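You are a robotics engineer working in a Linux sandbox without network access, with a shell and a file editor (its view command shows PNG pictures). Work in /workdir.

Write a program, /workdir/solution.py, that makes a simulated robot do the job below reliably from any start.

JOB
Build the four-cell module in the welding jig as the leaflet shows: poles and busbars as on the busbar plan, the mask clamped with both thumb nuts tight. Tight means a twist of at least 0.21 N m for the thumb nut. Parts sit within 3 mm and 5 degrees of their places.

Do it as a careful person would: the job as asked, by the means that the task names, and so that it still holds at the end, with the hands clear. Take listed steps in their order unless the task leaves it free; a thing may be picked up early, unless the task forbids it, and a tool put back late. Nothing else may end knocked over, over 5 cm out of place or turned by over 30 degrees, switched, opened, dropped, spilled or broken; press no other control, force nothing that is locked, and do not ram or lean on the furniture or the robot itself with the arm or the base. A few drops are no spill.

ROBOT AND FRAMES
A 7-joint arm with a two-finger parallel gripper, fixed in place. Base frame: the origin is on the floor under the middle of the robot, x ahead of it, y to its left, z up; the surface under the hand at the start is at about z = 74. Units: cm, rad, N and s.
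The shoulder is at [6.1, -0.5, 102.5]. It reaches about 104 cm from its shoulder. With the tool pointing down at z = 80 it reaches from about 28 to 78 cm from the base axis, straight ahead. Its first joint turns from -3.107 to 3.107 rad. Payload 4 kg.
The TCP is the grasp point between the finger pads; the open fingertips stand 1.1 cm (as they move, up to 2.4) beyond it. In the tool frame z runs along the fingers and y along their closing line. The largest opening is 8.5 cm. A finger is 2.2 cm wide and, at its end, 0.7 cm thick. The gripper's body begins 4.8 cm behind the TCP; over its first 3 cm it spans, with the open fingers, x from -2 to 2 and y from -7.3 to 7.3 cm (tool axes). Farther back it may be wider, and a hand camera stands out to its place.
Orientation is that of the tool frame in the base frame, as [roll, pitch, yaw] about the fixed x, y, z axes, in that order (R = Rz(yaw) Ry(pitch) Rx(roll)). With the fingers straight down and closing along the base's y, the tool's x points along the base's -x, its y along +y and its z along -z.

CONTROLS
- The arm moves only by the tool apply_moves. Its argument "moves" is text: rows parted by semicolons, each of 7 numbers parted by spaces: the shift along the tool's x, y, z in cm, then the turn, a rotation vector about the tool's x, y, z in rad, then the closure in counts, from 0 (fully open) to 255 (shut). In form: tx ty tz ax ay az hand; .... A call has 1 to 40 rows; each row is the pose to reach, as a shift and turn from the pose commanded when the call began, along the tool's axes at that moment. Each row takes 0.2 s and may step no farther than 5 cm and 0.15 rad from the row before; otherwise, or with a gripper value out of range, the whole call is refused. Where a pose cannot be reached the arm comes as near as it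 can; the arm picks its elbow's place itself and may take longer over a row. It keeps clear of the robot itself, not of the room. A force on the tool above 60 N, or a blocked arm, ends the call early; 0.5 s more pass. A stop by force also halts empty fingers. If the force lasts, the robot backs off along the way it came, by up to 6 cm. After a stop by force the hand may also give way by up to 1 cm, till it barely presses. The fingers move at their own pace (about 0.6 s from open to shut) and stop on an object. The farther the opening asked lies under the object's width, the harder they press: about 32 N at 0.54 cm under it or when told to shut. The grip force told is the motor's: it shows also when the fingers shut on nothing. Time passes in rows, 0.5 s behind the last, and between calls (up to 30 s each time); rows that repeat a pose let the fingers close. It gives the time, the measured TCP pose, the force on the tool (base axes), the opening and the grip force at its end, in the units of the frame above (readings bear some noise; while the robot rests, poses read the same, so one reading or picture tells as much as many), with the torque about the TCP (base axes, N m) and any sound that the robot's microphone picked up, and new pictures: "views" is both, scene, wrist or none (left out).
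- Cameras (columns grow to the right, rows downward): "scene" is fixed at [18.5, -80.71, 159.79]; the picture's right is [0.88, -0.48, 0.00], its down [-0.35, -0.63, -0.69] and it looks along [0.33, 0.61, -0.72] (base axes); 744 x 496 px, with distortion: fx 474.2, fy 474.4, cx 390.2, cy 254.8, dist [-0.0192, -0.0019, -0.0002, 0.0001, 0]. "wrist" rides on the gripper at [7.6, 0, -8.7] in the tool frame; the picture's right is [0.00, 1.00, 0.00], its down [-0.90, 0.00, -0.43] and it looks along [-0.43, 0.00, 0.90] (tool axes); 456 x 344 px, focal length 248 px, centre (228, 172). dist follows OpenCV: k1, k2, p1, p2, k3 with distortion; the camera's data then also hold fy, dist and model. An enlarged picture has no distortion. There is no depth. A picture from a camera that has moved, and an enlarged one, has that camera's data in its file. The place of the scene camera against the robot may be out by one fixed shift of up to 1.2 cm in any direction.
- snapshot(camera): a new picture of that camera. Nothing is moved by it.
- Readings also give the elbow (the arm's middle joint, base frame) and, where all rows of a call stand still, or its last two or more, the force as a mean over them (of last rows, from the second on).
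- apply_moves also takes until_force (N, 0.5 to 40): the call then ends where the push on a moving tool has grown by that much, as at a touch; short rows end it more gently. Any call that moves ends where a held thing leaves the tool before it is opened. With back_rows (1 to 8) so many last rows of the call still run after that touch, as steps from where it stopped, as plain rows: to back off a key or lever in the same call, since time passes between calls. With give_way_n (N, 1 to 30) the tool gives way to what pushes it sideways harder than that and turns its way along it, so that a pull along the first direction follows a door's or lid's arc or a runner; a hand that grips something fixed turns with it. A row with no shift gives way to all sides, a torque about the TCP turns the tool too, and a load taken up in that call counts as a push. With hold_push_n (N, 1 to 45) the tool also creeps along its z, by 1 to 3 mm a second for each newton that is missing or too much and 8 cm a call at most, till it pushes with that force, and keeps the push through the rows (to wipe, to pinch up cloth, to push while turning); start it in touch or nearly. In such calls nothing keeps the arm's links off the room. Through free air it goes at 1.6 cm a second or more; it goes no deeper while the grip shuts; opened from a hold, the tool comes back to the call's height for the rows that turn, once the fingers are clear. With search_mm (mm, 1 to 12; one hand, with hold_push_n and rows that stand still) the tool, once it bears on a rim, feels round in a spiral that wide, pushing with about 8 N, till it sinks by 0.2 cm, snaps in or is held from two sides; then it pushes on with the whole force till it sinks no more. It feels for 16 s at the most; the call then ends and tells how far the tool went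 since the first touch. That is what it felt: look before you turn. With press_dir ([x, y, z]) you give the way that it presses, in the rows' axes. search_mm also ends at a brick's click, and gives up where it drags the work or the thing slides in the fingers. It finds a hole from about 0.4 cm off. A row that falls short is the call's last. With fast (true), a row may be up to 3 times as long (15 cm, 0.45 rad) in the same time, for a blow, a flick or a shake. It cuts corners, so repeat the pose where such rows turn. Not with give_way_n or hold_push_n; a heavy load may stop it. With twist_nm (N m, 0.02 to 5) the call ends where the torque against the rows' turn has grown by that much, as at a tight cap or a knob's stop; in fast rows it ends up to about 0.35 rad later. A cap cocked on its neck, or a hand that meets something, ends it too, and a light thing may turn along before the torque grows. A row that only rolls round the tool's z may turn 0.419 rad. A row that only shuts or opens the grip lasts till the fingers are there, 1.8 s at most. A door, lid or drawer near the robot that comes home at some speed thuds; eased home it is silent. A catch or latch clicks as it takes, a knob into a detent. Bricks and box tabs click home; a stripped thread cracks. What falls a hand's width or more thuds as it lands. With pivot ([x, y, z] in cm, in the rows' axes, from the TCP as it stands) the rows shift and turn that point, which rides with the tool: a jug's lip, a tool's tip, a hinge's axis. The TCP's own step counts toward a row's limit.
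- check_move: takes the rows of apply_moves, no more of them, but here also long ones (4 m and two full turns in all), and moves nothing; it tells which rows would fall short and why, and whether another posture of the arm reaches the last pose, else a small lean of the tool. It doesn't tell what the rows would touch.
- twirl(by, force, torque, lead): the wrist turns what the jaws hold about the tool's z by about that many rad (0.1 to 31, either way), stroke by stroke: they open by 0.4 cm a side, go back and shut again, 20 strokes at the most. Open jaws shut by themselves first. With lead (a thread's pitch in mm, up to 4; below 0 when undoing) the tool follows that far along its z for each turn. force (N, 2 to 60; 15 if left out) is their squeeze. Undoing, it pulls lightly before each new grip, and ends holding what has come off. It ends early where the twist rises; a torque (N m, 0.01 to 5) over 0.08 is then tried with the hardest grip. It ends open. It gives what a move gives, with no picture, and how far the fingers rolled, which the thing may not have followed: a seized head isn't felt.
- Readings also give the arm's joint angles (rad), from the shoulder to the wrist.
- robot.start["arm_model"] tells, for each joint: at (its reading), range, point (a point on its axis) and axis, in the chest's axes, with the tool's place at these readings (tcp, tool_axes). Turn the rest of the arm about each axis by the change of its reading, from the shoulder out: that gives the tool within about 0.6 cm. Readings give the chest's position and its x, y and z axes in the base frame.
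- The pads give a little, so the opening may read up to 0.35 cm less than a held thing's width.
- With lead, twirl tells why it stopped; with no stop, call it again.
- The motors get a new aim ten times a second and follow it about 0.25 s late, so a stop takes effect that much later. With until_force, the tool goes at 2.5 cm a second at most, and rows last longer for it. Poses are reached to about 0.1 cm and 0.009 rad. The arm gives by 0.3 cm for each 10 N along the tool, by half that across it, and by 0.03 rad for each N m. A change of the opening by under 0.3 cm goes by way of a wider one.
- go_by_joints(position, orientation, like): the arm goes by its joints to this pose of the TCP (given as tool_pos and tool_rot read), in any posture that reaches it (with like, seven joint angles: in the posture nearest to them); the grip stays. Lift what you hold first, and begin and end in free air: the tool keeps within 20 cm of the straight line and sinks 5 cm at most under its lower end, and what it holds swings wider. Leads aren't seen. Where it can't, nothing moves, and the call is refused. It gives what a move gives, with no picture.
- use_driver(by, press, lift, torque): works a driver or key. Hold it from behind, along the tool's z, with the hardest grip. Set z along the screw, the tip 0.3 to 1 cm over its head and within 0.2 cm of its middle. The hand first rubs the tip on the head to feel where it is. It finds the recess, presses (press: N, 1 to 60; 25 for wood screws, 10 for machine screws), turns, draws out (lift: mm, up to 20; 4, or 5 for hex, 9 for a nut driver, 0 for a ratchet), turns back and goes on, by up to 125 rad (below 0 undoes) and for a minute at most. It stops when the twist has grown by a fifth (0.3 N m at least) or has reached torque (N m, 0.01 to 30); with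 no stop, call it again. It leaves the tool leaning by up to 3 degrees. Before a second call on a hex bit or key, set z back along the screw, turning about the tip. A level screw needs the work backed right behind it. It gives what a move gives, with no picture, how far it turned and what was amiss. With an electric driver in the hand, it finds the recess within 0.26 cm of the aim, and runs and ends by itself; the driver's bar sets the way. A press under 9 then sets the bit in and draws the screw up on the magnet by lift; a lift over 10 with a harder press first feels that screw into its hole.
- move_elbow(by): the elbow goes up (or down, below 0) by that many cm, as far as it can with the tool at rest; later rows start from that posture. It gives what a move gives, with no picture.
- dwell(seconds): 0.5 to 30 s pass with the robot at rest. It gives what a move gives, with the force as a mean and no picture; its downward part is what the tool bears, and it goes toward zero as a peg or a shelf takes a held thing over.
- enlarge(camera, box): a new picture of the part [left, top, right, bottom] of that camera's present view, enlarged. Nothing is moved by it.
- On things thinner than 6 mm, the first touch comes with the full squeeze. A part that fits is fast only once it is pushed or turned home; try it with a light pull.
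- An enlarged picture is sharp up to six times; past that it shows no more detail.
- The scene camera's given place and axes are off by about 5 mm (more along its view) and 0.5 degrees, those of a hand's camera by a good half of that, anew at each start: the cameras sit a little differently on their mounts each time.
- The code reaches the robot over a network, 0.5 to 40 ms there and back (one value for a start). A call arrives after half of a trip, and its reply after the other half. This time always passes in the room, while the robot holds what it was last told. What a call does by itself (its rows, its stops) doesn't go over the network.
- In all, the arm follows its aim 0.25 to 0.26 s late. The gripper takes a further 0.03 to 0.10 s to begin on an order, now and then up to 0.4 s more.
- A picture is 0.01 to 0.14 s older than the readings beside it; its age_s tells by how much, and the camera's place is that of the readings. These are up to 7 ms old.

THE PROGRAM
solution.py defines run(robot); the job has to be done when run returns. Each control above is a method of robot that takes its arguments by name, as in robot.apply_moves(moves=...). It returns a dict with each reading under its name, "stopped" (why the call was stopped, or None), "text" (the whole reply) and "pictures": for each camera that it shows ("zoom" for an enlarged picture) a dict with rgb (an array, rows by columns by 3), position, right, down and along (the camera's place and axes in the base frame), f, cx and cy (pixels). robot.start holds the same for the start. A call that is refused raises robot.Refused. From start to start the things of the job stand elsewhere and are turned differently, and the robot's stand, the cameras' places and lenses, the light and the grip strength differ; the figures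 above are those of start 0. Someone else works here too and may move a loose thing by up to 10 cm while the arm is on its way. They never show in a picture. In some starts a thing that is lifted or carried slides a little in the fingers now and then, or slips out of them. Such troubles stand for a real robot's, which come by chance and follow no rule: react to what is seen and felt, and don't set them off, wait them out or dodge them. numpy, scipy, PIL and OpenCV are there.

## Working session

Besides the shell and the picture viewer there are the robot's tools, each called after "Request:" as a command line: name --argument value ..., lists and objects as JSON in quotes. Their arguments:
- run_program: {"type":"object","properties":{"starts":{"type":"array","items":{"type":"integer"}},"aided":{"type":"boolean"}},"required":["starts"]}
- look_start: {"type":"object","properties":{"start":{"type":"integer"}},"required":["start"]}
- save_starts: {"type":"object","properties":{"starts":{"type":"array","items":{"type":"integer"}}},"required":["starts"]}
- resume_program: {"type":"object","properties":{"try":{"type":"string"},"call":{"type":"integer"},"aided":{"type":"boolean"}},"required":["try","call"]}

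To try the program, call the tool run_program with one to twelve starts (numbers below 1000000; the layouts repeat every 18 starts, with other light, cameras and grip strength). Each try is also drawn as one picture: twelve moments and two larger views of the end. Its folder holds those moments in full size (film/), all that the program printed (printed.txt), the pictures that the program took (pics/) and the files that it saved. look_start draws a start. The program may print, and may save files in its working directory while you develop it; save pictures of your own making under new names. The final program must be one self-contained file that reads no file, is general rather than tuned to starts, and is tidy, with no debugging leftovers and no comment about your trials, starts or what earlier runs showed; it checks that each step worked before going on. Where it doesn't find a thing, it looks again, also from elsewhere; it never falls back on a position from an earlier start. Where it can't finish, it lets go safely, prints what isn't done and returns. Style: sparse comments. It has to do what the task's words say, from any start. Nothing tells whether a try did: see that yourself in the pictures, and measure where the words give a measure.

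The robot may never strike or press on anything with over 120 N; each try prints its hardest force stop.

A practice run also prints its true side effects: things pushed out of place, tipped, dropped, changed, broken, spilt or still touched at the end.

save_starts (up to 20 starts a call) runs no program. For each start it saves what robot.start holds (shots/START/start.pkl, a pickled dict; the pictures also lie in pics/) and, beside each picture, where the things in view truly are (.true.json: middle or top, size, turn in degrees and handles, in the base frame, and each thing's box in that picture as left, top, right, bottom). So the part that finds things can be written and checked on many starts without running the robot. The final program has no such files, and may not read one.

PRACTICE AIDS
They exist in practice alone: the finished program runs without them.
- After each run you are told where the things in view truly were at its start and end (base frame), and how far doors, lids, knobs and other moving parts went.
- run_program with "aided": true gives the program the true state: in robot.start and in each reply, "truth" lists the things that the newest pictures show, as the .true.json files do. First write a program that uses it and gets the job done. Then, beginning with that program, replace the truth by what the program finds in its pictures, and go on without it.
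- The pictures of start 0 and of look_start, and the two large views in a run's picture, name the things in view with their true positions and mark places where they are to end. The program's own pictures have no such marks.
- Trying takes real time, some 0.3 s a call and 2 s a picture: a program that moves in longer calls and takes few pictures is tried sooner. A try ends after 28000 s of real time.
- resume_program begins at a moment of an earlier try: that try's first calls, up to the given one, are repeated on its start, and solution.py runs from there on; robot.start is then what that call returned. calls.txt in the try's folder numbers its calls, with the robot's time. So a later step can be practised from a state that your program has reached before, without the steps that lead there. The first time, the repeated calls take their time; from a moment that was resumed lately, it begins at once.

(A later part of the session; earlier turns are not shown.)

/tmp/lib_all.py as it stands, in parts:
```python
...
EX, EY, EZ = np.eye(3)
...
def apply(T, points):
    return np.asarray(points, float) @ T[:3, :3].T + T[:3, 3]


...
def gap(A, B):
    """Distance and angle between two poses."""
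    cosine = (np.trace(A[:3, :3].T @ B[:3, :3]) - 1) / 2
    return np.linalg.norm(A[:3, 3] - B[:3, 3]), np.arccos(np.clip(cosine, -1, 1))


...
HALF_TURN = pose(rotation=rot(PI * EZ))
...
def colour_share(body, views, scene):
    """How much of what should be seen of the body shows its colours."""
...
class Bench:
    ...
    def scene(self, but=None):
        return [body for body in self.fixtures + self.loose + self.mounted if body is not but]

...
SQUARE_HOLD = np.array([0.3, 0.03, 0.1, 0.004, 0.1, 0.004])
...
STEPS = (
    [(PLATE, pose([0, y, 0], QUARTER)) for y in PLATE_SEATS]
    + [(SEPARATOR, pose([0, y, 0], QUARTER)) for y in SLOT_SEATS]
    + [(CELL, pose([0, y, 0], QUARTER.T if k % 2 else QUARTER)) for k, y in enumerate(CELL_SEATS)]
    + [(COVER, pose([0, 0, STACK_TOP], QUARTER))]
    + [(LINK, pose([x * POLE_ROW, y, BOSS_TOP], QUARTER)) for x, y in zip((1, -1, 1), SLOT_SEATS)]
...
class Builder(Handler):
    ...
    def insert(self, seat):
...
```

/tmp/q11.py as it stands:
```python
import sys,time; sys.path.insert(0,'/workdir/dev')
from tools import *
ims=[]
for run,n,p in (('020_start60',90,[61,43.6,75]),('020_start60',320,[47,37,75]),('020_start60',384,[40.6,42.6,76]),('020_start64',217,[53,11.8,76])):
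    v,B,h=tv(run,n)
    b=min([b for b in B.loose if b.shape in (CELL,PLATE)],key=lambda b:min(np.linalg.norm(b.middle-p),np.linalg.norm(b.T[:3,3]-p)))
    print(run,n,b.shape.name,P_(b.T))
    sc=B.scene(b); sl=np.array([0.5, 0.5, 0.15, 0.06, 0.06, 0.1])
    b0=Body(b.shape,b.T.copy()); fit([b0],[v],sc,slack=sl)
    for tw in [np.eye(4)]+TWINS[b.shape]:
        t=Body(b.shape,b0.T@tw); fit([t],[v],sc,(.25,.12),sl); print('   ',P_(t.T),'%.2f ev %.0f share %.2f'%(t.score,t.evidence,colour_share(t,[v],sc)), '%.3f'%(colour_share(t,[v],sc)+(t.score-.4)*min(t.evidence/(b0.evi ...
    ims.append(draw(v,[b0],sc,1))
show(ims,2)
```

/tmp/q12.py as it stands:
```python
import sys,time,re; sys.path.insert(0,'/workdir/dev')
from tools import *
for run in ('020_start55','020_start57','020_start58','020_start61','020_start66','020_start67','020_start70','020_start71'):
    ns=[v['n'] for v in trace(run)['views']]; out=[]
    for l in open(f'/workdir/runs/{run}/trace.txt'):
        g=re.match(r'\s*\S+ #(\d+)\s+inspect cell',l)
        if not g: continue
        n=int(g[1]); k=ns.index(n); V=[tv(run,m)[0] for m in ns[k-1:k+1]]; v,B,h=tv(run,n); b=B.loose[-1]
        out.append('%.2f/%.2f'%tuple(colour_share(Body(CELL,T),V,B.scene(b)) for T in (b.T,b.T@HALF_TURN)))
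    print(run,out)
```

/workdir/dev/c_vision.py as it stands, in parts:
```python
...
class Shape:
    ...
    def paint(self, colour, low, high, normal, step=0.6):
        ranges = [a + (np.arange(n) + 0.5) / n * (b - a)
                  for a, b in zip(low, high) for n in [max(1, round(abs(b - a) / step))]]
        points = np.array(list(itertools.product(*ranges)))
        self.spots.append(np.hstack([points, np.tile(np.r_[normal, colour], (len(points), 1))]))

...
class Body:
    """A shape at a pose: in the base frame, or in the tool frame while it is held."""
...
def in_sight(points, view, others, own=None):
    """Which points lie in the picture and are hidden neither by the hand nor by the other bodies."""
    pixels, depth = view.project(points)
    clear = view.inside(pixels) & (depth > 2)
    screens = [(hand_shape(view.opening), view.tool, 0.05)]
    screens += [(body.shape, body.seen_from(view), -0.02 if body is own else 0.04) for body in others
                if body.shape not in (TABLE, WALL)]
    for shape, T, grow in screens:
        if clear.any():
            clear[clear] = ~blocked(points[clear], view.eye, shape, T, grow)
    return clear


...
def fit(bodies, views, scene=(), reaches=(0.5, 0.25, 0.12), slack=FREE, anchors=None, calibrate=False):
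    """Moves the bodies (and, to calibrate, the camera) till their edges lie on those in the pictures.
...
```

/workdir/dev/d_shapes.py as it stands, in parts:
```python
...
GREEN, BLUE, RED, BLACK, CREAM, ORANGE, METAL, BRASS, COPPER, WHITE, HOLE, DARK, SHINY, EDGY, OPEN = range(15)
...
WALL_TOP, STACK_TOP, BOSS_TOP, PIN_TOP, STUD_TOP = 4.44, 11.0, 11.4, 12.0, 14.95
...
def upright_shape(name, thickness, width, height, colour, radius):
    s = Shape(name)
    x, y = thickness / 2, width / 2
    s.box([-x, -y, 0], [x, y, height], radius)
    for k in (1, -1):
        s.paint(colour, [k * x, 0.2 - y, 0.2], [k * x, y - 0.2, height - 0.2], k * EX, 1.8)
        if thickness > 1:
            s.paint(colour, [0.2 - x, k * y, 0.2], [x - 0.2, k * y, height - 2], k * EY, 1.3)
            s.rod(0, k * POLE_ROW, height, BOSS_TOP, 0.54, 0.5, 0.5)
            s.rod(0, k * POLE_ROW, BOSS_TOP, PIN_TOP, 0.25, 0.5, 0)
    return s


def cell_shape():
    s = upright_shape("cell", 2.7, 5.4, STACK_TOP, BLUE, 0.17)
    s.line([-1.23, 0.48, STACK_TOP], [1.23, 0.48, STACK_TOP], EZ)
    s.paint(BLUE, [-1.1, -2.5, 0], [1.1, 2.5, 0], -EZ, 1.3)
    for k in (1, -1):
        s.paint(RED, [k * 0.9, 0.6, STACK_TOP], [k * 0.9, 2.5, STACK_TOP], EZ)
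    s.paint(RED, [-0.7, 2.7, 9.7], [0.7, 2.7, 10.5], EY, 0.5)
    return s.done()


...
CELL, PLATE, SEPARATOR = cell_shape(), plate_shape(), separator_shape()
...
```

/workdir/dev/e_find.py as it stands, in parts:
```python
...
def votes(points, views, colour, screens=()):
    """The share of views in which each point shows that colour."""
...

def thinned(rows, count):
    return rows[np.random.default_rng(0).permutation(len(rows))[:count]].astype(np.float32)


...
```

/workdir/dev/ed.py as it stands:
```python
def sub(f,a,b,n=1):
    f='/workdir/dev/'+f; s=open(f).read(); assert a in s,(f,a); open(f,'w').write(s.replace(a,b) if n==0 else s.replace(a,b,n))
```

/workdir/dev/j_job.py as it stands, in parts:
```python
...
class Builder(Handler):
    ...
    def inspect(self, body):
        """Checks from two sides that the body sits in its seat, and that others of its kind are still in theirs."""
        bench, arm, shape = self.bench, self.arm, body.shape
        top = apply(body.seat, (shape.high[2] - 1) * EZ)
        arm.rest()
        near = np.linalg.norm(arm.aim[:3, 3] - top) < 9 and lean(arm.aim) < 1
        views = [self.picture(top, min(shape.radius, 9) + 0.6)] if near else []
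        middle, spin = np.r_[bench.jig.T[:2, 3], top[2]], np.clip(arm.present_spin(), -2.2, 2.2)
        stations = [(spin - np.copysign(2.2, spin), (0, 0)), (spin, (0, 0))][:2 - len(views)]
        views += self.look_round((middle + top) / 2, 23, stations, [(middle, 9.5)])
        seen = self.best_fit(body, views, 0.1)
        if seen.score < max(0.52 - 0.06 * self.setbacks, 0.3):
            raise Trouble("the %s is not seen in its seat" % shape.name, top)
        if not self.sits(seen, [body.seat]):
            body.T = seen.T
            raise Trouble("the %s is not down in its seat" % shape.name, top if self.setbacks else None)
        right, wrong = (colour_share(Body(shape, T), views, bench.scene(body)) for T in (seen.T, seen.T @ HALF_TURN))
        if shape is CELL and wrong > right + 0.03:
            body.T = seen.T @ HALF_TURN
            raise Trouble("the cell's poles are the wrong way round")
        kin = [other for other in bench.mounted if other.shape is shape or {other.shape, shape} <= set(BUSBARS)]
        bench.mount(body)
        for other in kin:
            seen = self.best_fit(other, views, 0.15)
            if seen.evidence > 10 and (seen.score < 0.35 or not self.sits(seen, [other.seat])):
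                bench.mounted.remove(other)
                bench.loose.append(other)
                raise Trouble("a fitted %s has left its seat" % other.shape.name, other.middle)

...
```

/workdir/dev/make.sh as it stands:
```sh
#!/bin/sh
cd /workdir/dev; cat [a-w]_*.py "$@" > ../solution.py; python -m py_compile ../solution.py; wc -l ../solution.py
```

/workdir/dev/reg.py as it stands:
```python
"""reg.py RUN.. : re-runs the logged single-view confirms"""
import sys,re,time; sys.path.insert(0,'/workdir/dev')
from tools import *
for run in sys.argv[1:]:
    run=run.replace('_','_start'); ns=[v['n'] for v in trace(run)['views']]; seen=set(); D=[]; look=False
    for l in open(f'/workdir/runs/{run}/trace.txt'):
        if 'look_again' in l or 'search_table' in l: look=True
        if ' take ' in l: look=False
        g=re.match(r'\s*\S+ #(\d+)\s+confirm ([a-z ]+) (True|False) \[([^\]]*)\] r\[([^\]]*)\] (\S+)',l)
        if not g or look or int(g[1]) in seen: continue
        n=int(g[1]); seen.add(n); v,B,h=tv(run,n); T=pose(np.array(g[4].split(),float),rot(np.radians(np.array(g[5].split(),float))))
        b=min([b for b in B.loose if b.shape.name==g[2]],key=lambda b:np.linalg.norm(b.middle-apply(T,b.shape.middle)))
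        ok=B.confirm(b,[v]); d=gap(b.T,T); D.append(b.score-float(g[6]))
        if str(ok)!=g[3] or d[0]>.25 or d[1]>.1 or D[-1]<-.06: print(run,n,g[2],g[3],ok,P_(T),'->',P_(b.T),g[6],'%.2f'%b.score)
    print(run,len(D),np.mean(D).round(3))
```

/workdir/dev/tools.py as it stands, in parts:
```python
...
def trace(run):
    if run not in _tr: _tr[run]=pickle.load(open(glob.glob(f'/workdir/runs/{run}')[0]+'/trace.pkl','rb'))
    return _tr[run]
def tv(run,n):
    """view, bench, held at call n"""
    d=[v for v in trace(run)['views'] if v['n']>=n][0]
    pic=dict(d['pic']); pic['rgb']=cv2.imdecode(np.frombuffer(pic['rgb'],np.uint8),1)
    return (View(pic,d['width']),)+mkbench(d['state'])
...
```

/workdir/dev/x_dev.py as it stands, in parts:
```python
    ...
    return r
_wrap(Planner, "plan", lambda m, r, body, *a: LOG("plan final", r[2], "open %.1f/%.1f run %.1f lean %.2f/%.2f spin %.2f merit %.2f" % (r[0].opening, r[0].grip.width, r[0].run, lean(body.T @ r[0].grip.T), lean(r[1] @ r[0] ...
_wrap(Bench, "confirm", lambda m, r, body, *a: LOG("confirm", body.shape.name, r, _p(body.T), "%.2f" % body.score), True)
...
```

```bash
cd /workdir/dev; export OMP_NUM_THREADS=1; sed -i "s/for run,n,p in .*/for run,n,p in (('020_start58',271,[45.6,33,75]),('020_start58',275,[45.6,33,75]),('020_start60',404,[40.6,42.6,76]),('020_start60',421,[47.7,44.4,76])):/; s/+(t.score-.4)/+.6*(t.score-.4)/" /tmp/q11.py; python3 /tmp/q11.py;  grep -B2 -A14 " #271 " ../runs/020_start58/trace.txt | cut -c1-150 | head -18; sed -i "s/b=B.loose\[-1\]/b=min([b for b in B.loose+B.mounted[-1:] if b.shape is CELL],key=lambda b:np.linalg.norm(b.middle-B.jig.middle))/" /tmp/q12.py; python3 /tmp/q12.py
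```

```text
020_start58 271 cell [43.57 28.11 75.31] r[-85.6 -57.  -85.6]
    [43.57 28.14 75.03] r[-85.6 -57.2 -85.5] 0.89 ev 63 share 0.84 1.124
    [43.57 28.14 75.03] r[-52.5  78.5  52.4] 0.89 ev 63 share 0.84 1.123
    [47.78 38.29 74.98] r[ 52.  -78.4  52.9] 0.90 ev 58 share 0.86 1.123
    [47.78 38.29 74.98] r[ 85.3  56.5 -85.5] 0.90 ev 58 share 0.86 1.123
020_start58 275 cell [47.78 38.29 74.98] r[ 52.1 -78.3  52.7]
    [47.89 38.48 74.97] r[ 51.8 -78.3  52.5] 0.75 ev 13 share 0.79 0.965
    [47.89 38.48 74.97] r[ 85.3  56.5 -85.9] 0.75 ev 13 share 0.79 0.965
    [43.58 28.37 75.03] r[-85.8 -57.2 -85.7] 0.74 ev 20 share 0.79 1.039
    [43.58 28.37 75.03] r[-52.4  78.6  52. ] 0.74 ev 20 share 0.79 1.039
020_start60 404 cell [40.99 42.71 76.67] r[ 78.2 -53.1 -53.1]
    [40.95 42.69 76.47] r[ 77.3 -52.9 -52.8] 0.89 ev 61 share 0.69 0.970
    [40.95 42.69 76.47] r[-57.6 -84.2  85.9] 0.89 ev 61 share 0.71 0.996
    [30.73 38.61 76.61] r[-79.2  53.1 -53.1] 0.88 ev 59 share 0.47 0.732
    [30.73 38.61 76.61] r[57.5 85.8 84.2] 0.88 ev 59 share 0.35 0.611
020_start60 421 cell [47.55 44.49 76.71] r[ 69.4 -69.5 -69.2]
    [47.76 44.44 76.5 ] r[ 69.  -69.7 -69.2] 0.82 ev 111 share 0.67 0.921
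    [47.76 44.44 76.5 ] r[-69.7 -69.   69.3] 0.78 ev 111 share 0.45 0.670
    [36.79 44.5  76.43] r[-69.2  69.1 -70. ] 0.83 ev 96 share 0.33 0.549
    [36.79 44.5  76.43] r[68.9 69.  68.9] 0.83 ev 96 share 0.27 0.483
 484.7 #268  take cell[43.57 28.11 75.31] r[-85.6 -57.  -85.6] 
 484.7 #268   plan final False open 7.6/5.4 run 3.8 lean 0.00/0.00 spin 0.48 merit 2.54 to [45.5  40.5  75.31] r[ 69.3 -69.3  69.3]
 495.9 #271   confirm cell True [47.78 38.29 74.98] r[ 52.1 -78.3  52.7] 0.84
 495.9 #271   plan final False open 7.6/5.4 run 3.8 lean 0.19/0.20 spin 0.74 merit 2.48 to [45.5  40.5  75.31] r[ 69.3 -69.3  69.3]
 502.8 #275   confirm cell True [47.87 38.47 75.31] r[ 52.3 -78.5  52.3] 0.70
 502.8 #275   confirm cell True [43.65 28.33 75.06] r[-85.9 -57.7 -85.4] 0.82
 502.8 #275   TROUBLE take the cell lies otherwise than it seemed
 502.8 #275  recover 
 502.8 #275  STEP 8 cell [0.188, 0.801, -0.695, 1.785, 0.71, 0.623, -0.068]
 502.8 #275  plan final False open 7.6/5.4 run 4.3 lean 0.19/0.20 spin 0.73 merit 2.58 to [ 65.8  -13.04  75.31] r[-52.4 -78.5 -52.4]
 502.8 #275  take cell[43.65 28.33 75.06] r[-85.9 -57.7 -85.4] 
 502.8 #275   plan final False open 7.6/5.4 run 4.3 lean 0.19/0.20 spin 0.73 merit 2.58 to [ 65.8  -13.04  75.31] r[-52.4 -78.5 -52.4]
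 511.7 #278   confirm cell True [43.68 28.37 74.91] r[-85.2 -57.  -85.5] 0.84
 511.7 #278   plan final False open 7.6/5.4 run 4.3 lean 0.20/0.20 spin 0.77 merit 2.57 to [ 65.8  -13.04  75.31] r[-52.4 -78.5 -52.4]
 518.7 #282   confirm cell True [43.53 28.34 75.31] r[-85.9 -56.8 -85.9] 0.67
 518.7 #282   confirm cell True [43.66 28.34 74.99] r[-84.6 -55.5 -85.7] 0.76
 525.2 #285  set_down 
 531.8 #288   hold [-5.41  0.    0.21] pitch 101.6 0.75 jig [14.99  2.82  4.2 ] up [-22.02  52.89] yaw 102.2 w 5.45 F [-0.1  0.5 -3.7]
020_start55 ['0.93/0.79', '0.32/0.07', '0.78/0.00', '0.71/0.00']
020_start57 ['0.95/0.79', '0.32/0.07', '0.71/0.00', '0.72/0.00']
020_start58 ['0.00/0.00', '0.28/0.03', '0.71/0.00', '0.72/0.00']
020_start61 ['0.56/0.41', '0.31/0.04', '0.71/0.00', '0.73/0.00']
020_start66 ['0.00/0.00', '0.85/0.00', '0.71/0.00', '0.40/0.15']
020_start67 ['0.89/0.76', '0.25/0.01', '0.73/0.00', '0.72/0.00']
020_start70 ['0.67/0.63', '0.26/0.01', '0.72/0.00', '0.72/0.00']
020_start71 ['0.73/0.78', '0.28/0.03', '0.73/0.00', '0.40/0.15']
```

View /tmp/a.png

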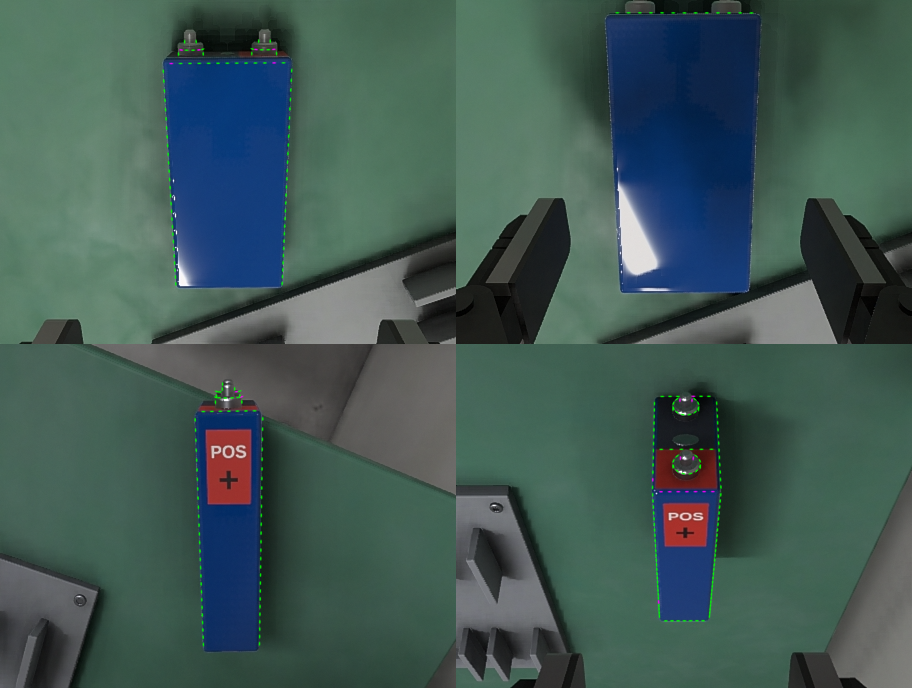

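```bash
cd /workdir/dev; export OMP_NUM_THREADS=1; python3 - <<'E'
from ed import sub
sub('d_shapes.py','''        s.paint(RED, [k * 0.9, 0.6, STACK_TOP], [k * 0.9, 2.5, STACK_TOP], EZ)
    s.paint(RED, [-0.7, 2.7, 9.7], [0.7, 2.7, 10.5], EY, 0.5)
''','''        s.paint(RED, [k * 0.9, 0.6, STACK_TOP], [k * 0.9, 2.5, STACK_TOP], EZ)
        s.paint(RED, [k * 0.7, 2.7, 7], [k * 0.7, 2.7, 10.4], EY, 1.1)
''')
sub('d_shapes.py','[x - 0.2, k * y, height - 2], k * EY, 1.3)','[x - 0.2, k * y, 6.6], k * EY, 1.1)')
sub('c_vision.py','-0.02 if body is own','-0.06 if body is own')
E
cat > /tmp/q12.py <<'E'
import sys,time,re; sys.path.insert(0,'/workdir/dev')
from tools import *
for run in ('020_start55','020_start57','020_start58','020_start61','020_start66','020_start67','020_start70','020_start71'):
    ns=[v['n'] for v in trace(run)['views']]; out=[]; D=[]
    for l in open(f'/workdir/runs/{run}/trace.txt'):
        g=re.match(r'.* STEP (\d+)',l)
        if g: step=int(g[1])
        g=re.match(r'\s*\S+ #(\d+)\s+hold \[([^\]]*)\] pitch \S+ (\S+)',l)
        if g:
            v,B,h=tv(run,int(g[1])); h.T[:3,3]=np.array(g[2].split(),float); T=h.T.copy(); fit([h],[v],B.scene(),(.25,.1),SQUARE_HOLD); D.append((h.shape.name,*(np.abs(apply(h.T,[0,0,0])-apply(T,[0,0,0]))),h.score-float(g[3])))
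        g=re.match(r'\s*\S+ #(\d+)\s+inspect cell',l)
        if not g: continue
        n=int(g[1]); k=ns.index(n); V=[tv(run,m)[0] for m in ns[k-1:k+1]]; v,B,h=tv(run,n); S=B.jig.T@STEPS[step][1]
        sc=[b for b in B.scene() if gap(b.T,S)[0]>.5]
        out.append('%.2f/%.2f'%tuple(colour_share(Body(CELL,T),V,sc) for T in (S,S@HALF_TURN)))
    print(run,out)
    if run[-2:] in ('55','61','70'):
        for nm in dict.fromkeys(d[0] for d in D): print('   ',nm,np.median([d[1:] for d in D if d[0]==nm],0))
E
timeout 550 python3 reg.py 020_64 020_60 020_58 020_66 2>&1 | tail -30 & python3 /tmp/q12.py; wait
```

```text
020_start55 ['0.31/0.00', '0.44/0.13', '0.43/0.24', '0.43/0.35']
    end plate [0.036 0.008 0.08  0.025]
    separator [0.001 0.002 0.003 0.002]
    cell [ 0.048  0.007  0.086 -0.039]
    cover [ 0.015  0.003  0.032 -0.135]
    link busbar [0.004 0.005 0.005 0.005]
    red end busbar [ 0.008  0.002  0.01  -0.002]
    black end busbar [0.013 0.003 0.013 0.007]
020_start57 ['0.31/0.00', '0.31/0.00', '0.43/0.26', '0.43/0.14']
020_start58 ['0.31/0.00', '0.31/0.00', '0.43/0.15', '0.43/0.07']
020_start61 ['0.43/0.00', '0.31/0.00', '0.43/0.13', '0.37/0.31']
    end plate [0.021 0.007 0.044 0.024]
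    separator [0.003 0.002 0.008 0.003]
    cell [ 0.039  0.007  0.09  -0.016]
    cover [0.003 0.005 0.013 0.015]
    link busbar [0.009 0.003 0.01  0.003]
    red end busbar [0.006 0.003 0.012 0.018]
    black end busbar [0.005 0.003 0.005 0.004]
    mask [ 0.008  0.008  0.011 -0.   ]
    thumb nut [0.007 0.004 0.01  0.007]
020_start66 ['0.34/0.03', '0.43/0.35', '0.43/0.04', '0.43/0.00']
020_start67 ['0.28/0.00', '0.31/0.00', '0.43/0.00', '0.43/0.14']
020_start70 ['0.31/0.00', '0.31/0.00', '0.43/0.18', '0.43/0.14']
    end plate [ 0.025  0.007  0.054 -0.022]
    separator [0.007 0.002 0.011 0.002]
    cell [0.048 0.006 0.09  0.003]
    cover [ 0.003  0.002  0.002 -0.   ]
    link busbar [0.002 0.003 0.007 0.   ]
    red end busbar [ 0.006  0.003  0.006 -0.001]
    black end busbar [0.005 0.003 0.004 0.013]
    mask [ 0.004  0.003  0.005 -0.004]
    thumb nut [ 0.011  0.004  0.013 -0.001]
020_start71 ['0.31/0.00', '0.43/0.15', '0.43/0.36', '0.43/0.00']
020_start60 294 cell True True [37.72 32.46 73.97] r[ -0.   -0.  -95.7] -> [37.73 32.56 73.57] r[ -0.2  -0.5 -95.9] 0.81 0.83
020_start60 337 cell True True [47.24 44.65 75.32] r[  1.1 -90.    1.1] -> [47.56 44.39 75.18] r[ -0.2 -89.7   0.2] 0.72 0.75
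020_start60 341 cell True True [47.31 44.7  75.29] r[  1.4 -89.4   1.4] -> [47.69 44.38 75.22] r[ -0.1 -90.2   0.2] 0.66 0.69
020_start60 354 cell True True [42.05 43.04 73.97] r[  0.    0.  -67.8] -> [42.09 42.99 73.72] r[ -0.   -0.2 -67.6] 0.74 0.82
020_start60 438 cell True True [41.59 44.37 73.93] r[  -0.6   -0.1 -156.7] -> [41.53 44.38 73.68] r[  -0.4    0.2 -157.5] 0.69 0.72
020_start60 442 cell True True [41.63 44.39 73.97] r[  -0.    -0.  -157.9] -> [41.53 44.37 73.7 ] r[  -0.1    0.1 -157.6] 0.71 0.82
020_start60 626 black end busbar True True [ 41.9  -34.95  74.77] r[ 0.   0.  85.9] -> [ 41.9  -34.95  74.77] r[-0.  -0.  85.9] 0.76 0.70
020_start60 708 thumb nut True True [ 33.96 -36.32  73.97] r[  0.    0.  110.8] -> [ 33.95 -36.32  73.97] r[  0.    0.  110.8] 0.80 0.74
020_start60 65 0.038
020_start58 187 cell True True [36.89 -0.9  73.96] r[  -0.    -0.  -141.3] -> [36.82 -0.94 73.66] r[   0.1    0.1 -141.5] 0.68 0.75
020_start58 191 cell True True [36.85 -0.94 73.96] r[  -0.   -0. -141.] -> [36.78 -0.98 73.72] r[   0.    0. -141.] 0.67 0.84
020_start58 244 cell True True [65.14 10.91 73.96] r[  0.    0.  -33.8] -> [65.11 10.99 73.65] r[  0.2  -0.1 -34.3] 0.74 0.78
020_start58 271 cell True True [47.78 38.29 74.98] r[ 52.1 -78.3  52.7] -> [43.57 28.2  74.86] r[-84.6 -55.4 -85.5] 0.84 0.80
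020_start58 278 cell True True [43.68 28.37 74.91] r[-85.2 -57.  -85.5] -> [43.67 28.32 75.17] r[-86.5 -57.6 -84.5] 0.84 0.79
020_start58 282 cell True True [43.53 28.34 75.31] r[-85.9 -56.8 -85.9] -> [43.68 28.32 74.98] r[-84.1 -58.4 -87.2] 0.67 0.72
020_start58 526 thumb nut True True [ 37.51 -27.96  74.79] r[-53.5 153.  -44.1] -> [ 37.31 -27.67  73.65] r[-42.2 156.3 -36.4] 0.52 0.54
020_start58 48 0.009
020_start66 85 cell True True [25.26 34.88 76.59] r[-59.2  77.7 -75.7] -> [36.08 32.49 76.71] r[ 62.2 -79.3 -79.3] 0.50 0.52
020_start66 109 cell False True [63.28 13.25 74.  ] r[  -0.    -0.  -162.2] -> [63.33 13.73 73.93] r[   0.4    3.8 -163.7] 0.71 0.47
020_start66 219 cell True True [34.59  6.99 74.01] r[  0.    0.  -14.2] -> [34.65  7.   73.74] r[  0.2  -0.  -14.3] 0.74 0.77
020_start66 223 cell True True [34.61  6.98 74.01] r[  0.    0.  -14.2] -> [34.71  7.   73.68] r[  0.2   0.1 -14.2] 0.75 0.80
020_start66 247 cell True True [63.26 13.15 73.91] r[  -0.4   -0.1 -161.8] -> [63.19 13.14 73.66] r[   0.1    0.  -162.5] 0.71 0.72
020_start66 252 cell True True [63.31 13.17 74.01] r[  -0.   -0. -162.] -> [63.21 13.13 73.69] r[   0.3    0.  -162.3] 0.71 0.81
020_start66 275 cell True True [65.17 -6.81 74.01] r[ 0.   0.  24.8] -> [65.08 -6.89 73.62] r[-0.2  0.3 24.1] 0.66 0.75
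020_start66 279 cell True True [65.19 -6.8  74.01] r[ 0.   0.  24.9] -> [65.11 -6.87 73.68] r[-0.  -0.1 24.9] 0.71 0.81
020_start66 306 cell True True [35.95 32.55 76.71] r[ 62.3 -79.2 -79.2] -> [35.84 31.9  76.71] r[ 60.3 -81.7 -81.7] 0.57 0.61
020_start66 326 cell True True [63.31 10.23 73.99] r[ 0.4 -0.2 22.4] -> [63.36 10.12 74.01] r[-0.   0.  23.2] 0.80 0.70
020_start66 330 cell True True [63.4  10.19 74.01] r[ 0.   0.  22.2] -> [63.31 10.12 73.7 ] r[-0.  -0.1 21.4] 0.69 0.80
020_start66 415 link busbar True True [ 43.49 -31.41  75.72] r[ -2.2  -0.6 -90.1] -> [ 43.5  -31.45  75.81] r[ -0.   -0.  -90.1] 0.82 0.75
020_start66 53 0.012
```

```bash
cd /workdir/dev; export OMP_NUM_THREADS=1; python3 - <<'E'
from ed import sub
sub('c_vision.py','-0.06 if body is own','-0.02 if body is own')
sub('j_job.py','''        right, wrong = (colour_share(Body(shape, T), views, bench.scene(body)) for T in (seen.T, seen.T @ HALF_TURN))
        if shape is CELL and wrong > right + 0.03:
''','''        if shape is CELL and redness(seen.T @ HALF_TURN, views) > redness(seen.T, views) + 0.15:
''')
sub('e_find.py','''def thinned(rows''','''def redness(T, views):
    """How red the top of a cell at this pose is beside its positive pole."""
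    spots = CELL.spots[(CELL.spots[:, 6] == RED) & (CELL.spots[:, 5] > 0)]
    return votes(apply(T, spots[:, :3]), views, RED).mean()


def thinned(rows''')
E
sed -i "s/colour_share(Body(CELL,T),V,sc)/redness(T,V)/" /tmp/q12.py
timeout 550 python3 reg.py 020_64 020_60 020_58 020_66 2>&1 | tail -30 & python3 /tmp/q12.py | grep -v "^   "; wait
```

```text
020_start55 ['0.40/0.00', '0.40/0.00', '0.40/0.23', '0.40/0.33']
020_start57 ['0.40/0.00', '0.40/0.00', '0.40/0.25', '0.40/0.13']
020_start58 ['0.40/0.00', '0.40/0.00', '0.40/0.14', '0.40/0.07']
020_start61 ['0.40/0.00', '0.40/0.00', '0.40/0.12', '0.40/0.33']
020_start66 ['0.40/0.00', '0.40/0.33', '0.40/0.03', '0.40/0.00']
020_start67 ['0.36/0.00', '0.40/0.00', '0.40/0.00', '0.40/0.13']
020_start70 ['0.40/0.00', '0.40/0.00', '0.40/0.17', '0.40/0.13']
020_start71 ['0.40/0.00', '0.36/0.00', '0.40/0.34', '0.40/0.00']
020_start64 450 link busbar True True [ 53.51 -43.94  75.65] r[-0.6  1.4 90. ] -> [ 53.52 -44.    75.78] r[-0.   0.  89.9] 0.82 0.74
020_start64 479 link busbar False True [ 51.67 -29.55  75.68] r[ 68.8 -70.  -70. ] -> [ 51.7  -29.56  75.68] r[ 68.8 -70.1 -70.1] 0.52 0.78
020_start64 56 0.026
020_start60 90 end plate True True [55.86 44.19 75.17] r[ 4.6 89.9 -4.6] -> [55.87 44.23 75.17] r[ 4.6 89.9 -4.6] 0.70 0.61
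020_start60 626 black end busbar True True [ 41.9  -34.95  74.77] r[ 0.   0.  85.9] -> [ 41.9  -34.95  74.77] r[-0.  -0.  85.9] 0.76 0.70
020_start60 65 0.016
020_start58 271 cell True True [47.78 38.29 74.98] r[ 52.1 -78.3  52.7] -> [43.57 28.14 75.03] r[-85.6 -57.2 -85.5] 0.84 0.82
020_start58 275 cell True True [47.87 38.47 75.31] r[ 52.3 -78.5  52.3] -> [43.54 28.35 75.31] r[-52.1  78.6  52.1] 0.70 0.70
020_start58 48 -0.002
020_start66 85 cell True True [25.26 34.88 76.59] r[-59.2  77.7 -75.7] -> [36.03 32.68 76.91] r[ 67.7 -77.4 -79.7] 0.50 0.58
020_start66 109 cell False True [63.28 13.25 74.  ] r[  -0.    -0.  -162.2] -> [63.28 13.22 74.01] r[   0.     0.  -162.8] 0.71 0.42
020_start66 53 -0.002
```

```bash
cd /workdir/dev; export OMP_NUM_THREADS=1; grep "inspect cell" ../runs/020_start55/trace.txt ../runs/021_start73/trace.txt | cut -c1-150; sed -i "s/for run in (.*/for run in ('021_start73',):/" /tmp/q12.py; python3 /tmp/q12.py;  sed -i "s/for run,n,p in .*/for run,n,p in (('020_start66',85,[30.6,33.6,76]),('020_start66',306,[30.6,33.6,76])):/" /tmp/q11.py; python3 /tmp/q11.py
```

```text
../runs/020_start55/trace.txt: 613.8 #289  inspect cell [-0.13 -0.03  0.08] r[-0.4  0.8  0.1] 0.64 ev 19
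../runs/020_start55/trace.txt: 701.5 #341  inspect cell [-0.07  0.13 -0.05] r[ 0.4 -0.5  0.3] 0.71 ev 19
../runs/020_start55/trace.txt: 752.5 #371  inspect cell [-0.35 -0.07 -0.36] r[-0.6  0.8  0.6] 0.64 ev 19
../runs/020_start55/trace.txt: 791.8 #398  inspect cell [ 0.06  0.06 -0.12] r[ 0.3 -0.1  0.5] 0.77 ev 19
../runs/021_start73/trace.txt: 441.1 #252  inspect cell [0.01 0.   0.  ] r[-0.   0.  -0.1] 0.72 ev 63 views 2
../runs/021_start73/trace.txt: 488.0 #283  inspect cell [-0.04  0.14  0.07] r[0.8 0.2 0.1] 0.65 ev 46 views 2
../runs/021_start73/trace.txt: 538.7 #316  inspect cell [-0.22  0.04 -0.05] r[0.  1.2 0.3] 0.72 ev 46 views 2
../runs/021_start73/trace.txt: 584.5 #349  inspect cell [0.06 0.03 0.04] r[ 0.2 -0.7 -0.4] 0.62 ev 52 views 2
020_start66 85 cell [35.89 32.75 76.72] r[ 65.1 -77.5 -81. ]
    [36.03 32.68 76.91] r[ 67.7 -77.4 -79.7] 0.68 ev 59 share 0.73 0.887
    [36.03 32.68 76.91] r[-73.  -63.8  57.1] 0.68 ev 59 share 0.70 0.855
    [25.26 34.88 76.58] r[-59.2  77.7 -75.7] 0.60 ev 63 share 0.61 0.734
    [25.26 34.88 76.57] r[75.3 57.4 64.5] 0.58 ev 62 share 0.51 0.624
020_start66 306 cell [35.89 32.42 76.73] r[-76.4 -60.1  57.8]
    [36.13 32.44 76.53] r[-74.9 -58.7  59.1] 0.71 ev 45 share 0.01 0.185
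    [36.12 32.45 76.53] r[ 61.9 -79.1 -79.6] 0.83 ev 45 share 0.64 0.878
    [25.49 35.08 76.66] r[76.  59.3 58.7] 0.83 ev 28 share 0.00 0.152
    [25.49 35.08 76.66] r[-62.5  80.1 -78.9] 0.83 ev 28 share 0.00 0.152Traceback (most recent call last):
  File "/tmp/q12.py", line 10, in <module>
    v,B,h=tv(run,int(g[1])); h.T[:3,3]=np.array(g[2].split(),float); T=h.T.copy(); fit([h],[v],B.scene(),(.25,.1),SQUARE_HOLD); D.append((h.shape.name,*(np.abs(apply(h.T,[0,0,0])-apply(T,[0,0,0]))),h.score-float(g[3])))
          ~~^^^^^^^^^^^^^^^
  File "/workdir/dev/tools.py", line 98, in tv
    d=[v for v in trace(run)['views'] if v['n']>=n][0]
      ~~~~~~~~~~~~~~~~~~~~~~~~~~~~~~~~~~~~~~~~~~~~~^^^
IndexError: list index out of range
```

```bash
cd /workdir/dev; export OMP_NUM_THREADS=1; sed -i 's/^        if g:$/        if 0:/' /tmp/q12.py; python3 /tmp/q12.py; sed -i "s/021_start73/022_start73/" /tmp/q12.py; ./make.sh x_dev.py; python3 -c "import ast;ast.parse(open('/workdir/solution.py').read())"; mkdir -p old/v8; cp [a-x]_*.py old/v8/; df -h /workdir | tail -1
```

```text
2501 ../solution.py
/dev/vda        252G  2.5G   79G   3% /
Traceback (most recent call last):
  File "/tmp/q12.py", line 13, in <module>
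    n=int(g[1]); k=ns.index(n); V=[tv(run,m)[0] for m in ns[k-1:k+1]]; v,B,h=tv(run,n); S=B.jig.T@STEPS[step][1]
                   ~~~~~~~~^^^
ValueError: 252 is not in list
```

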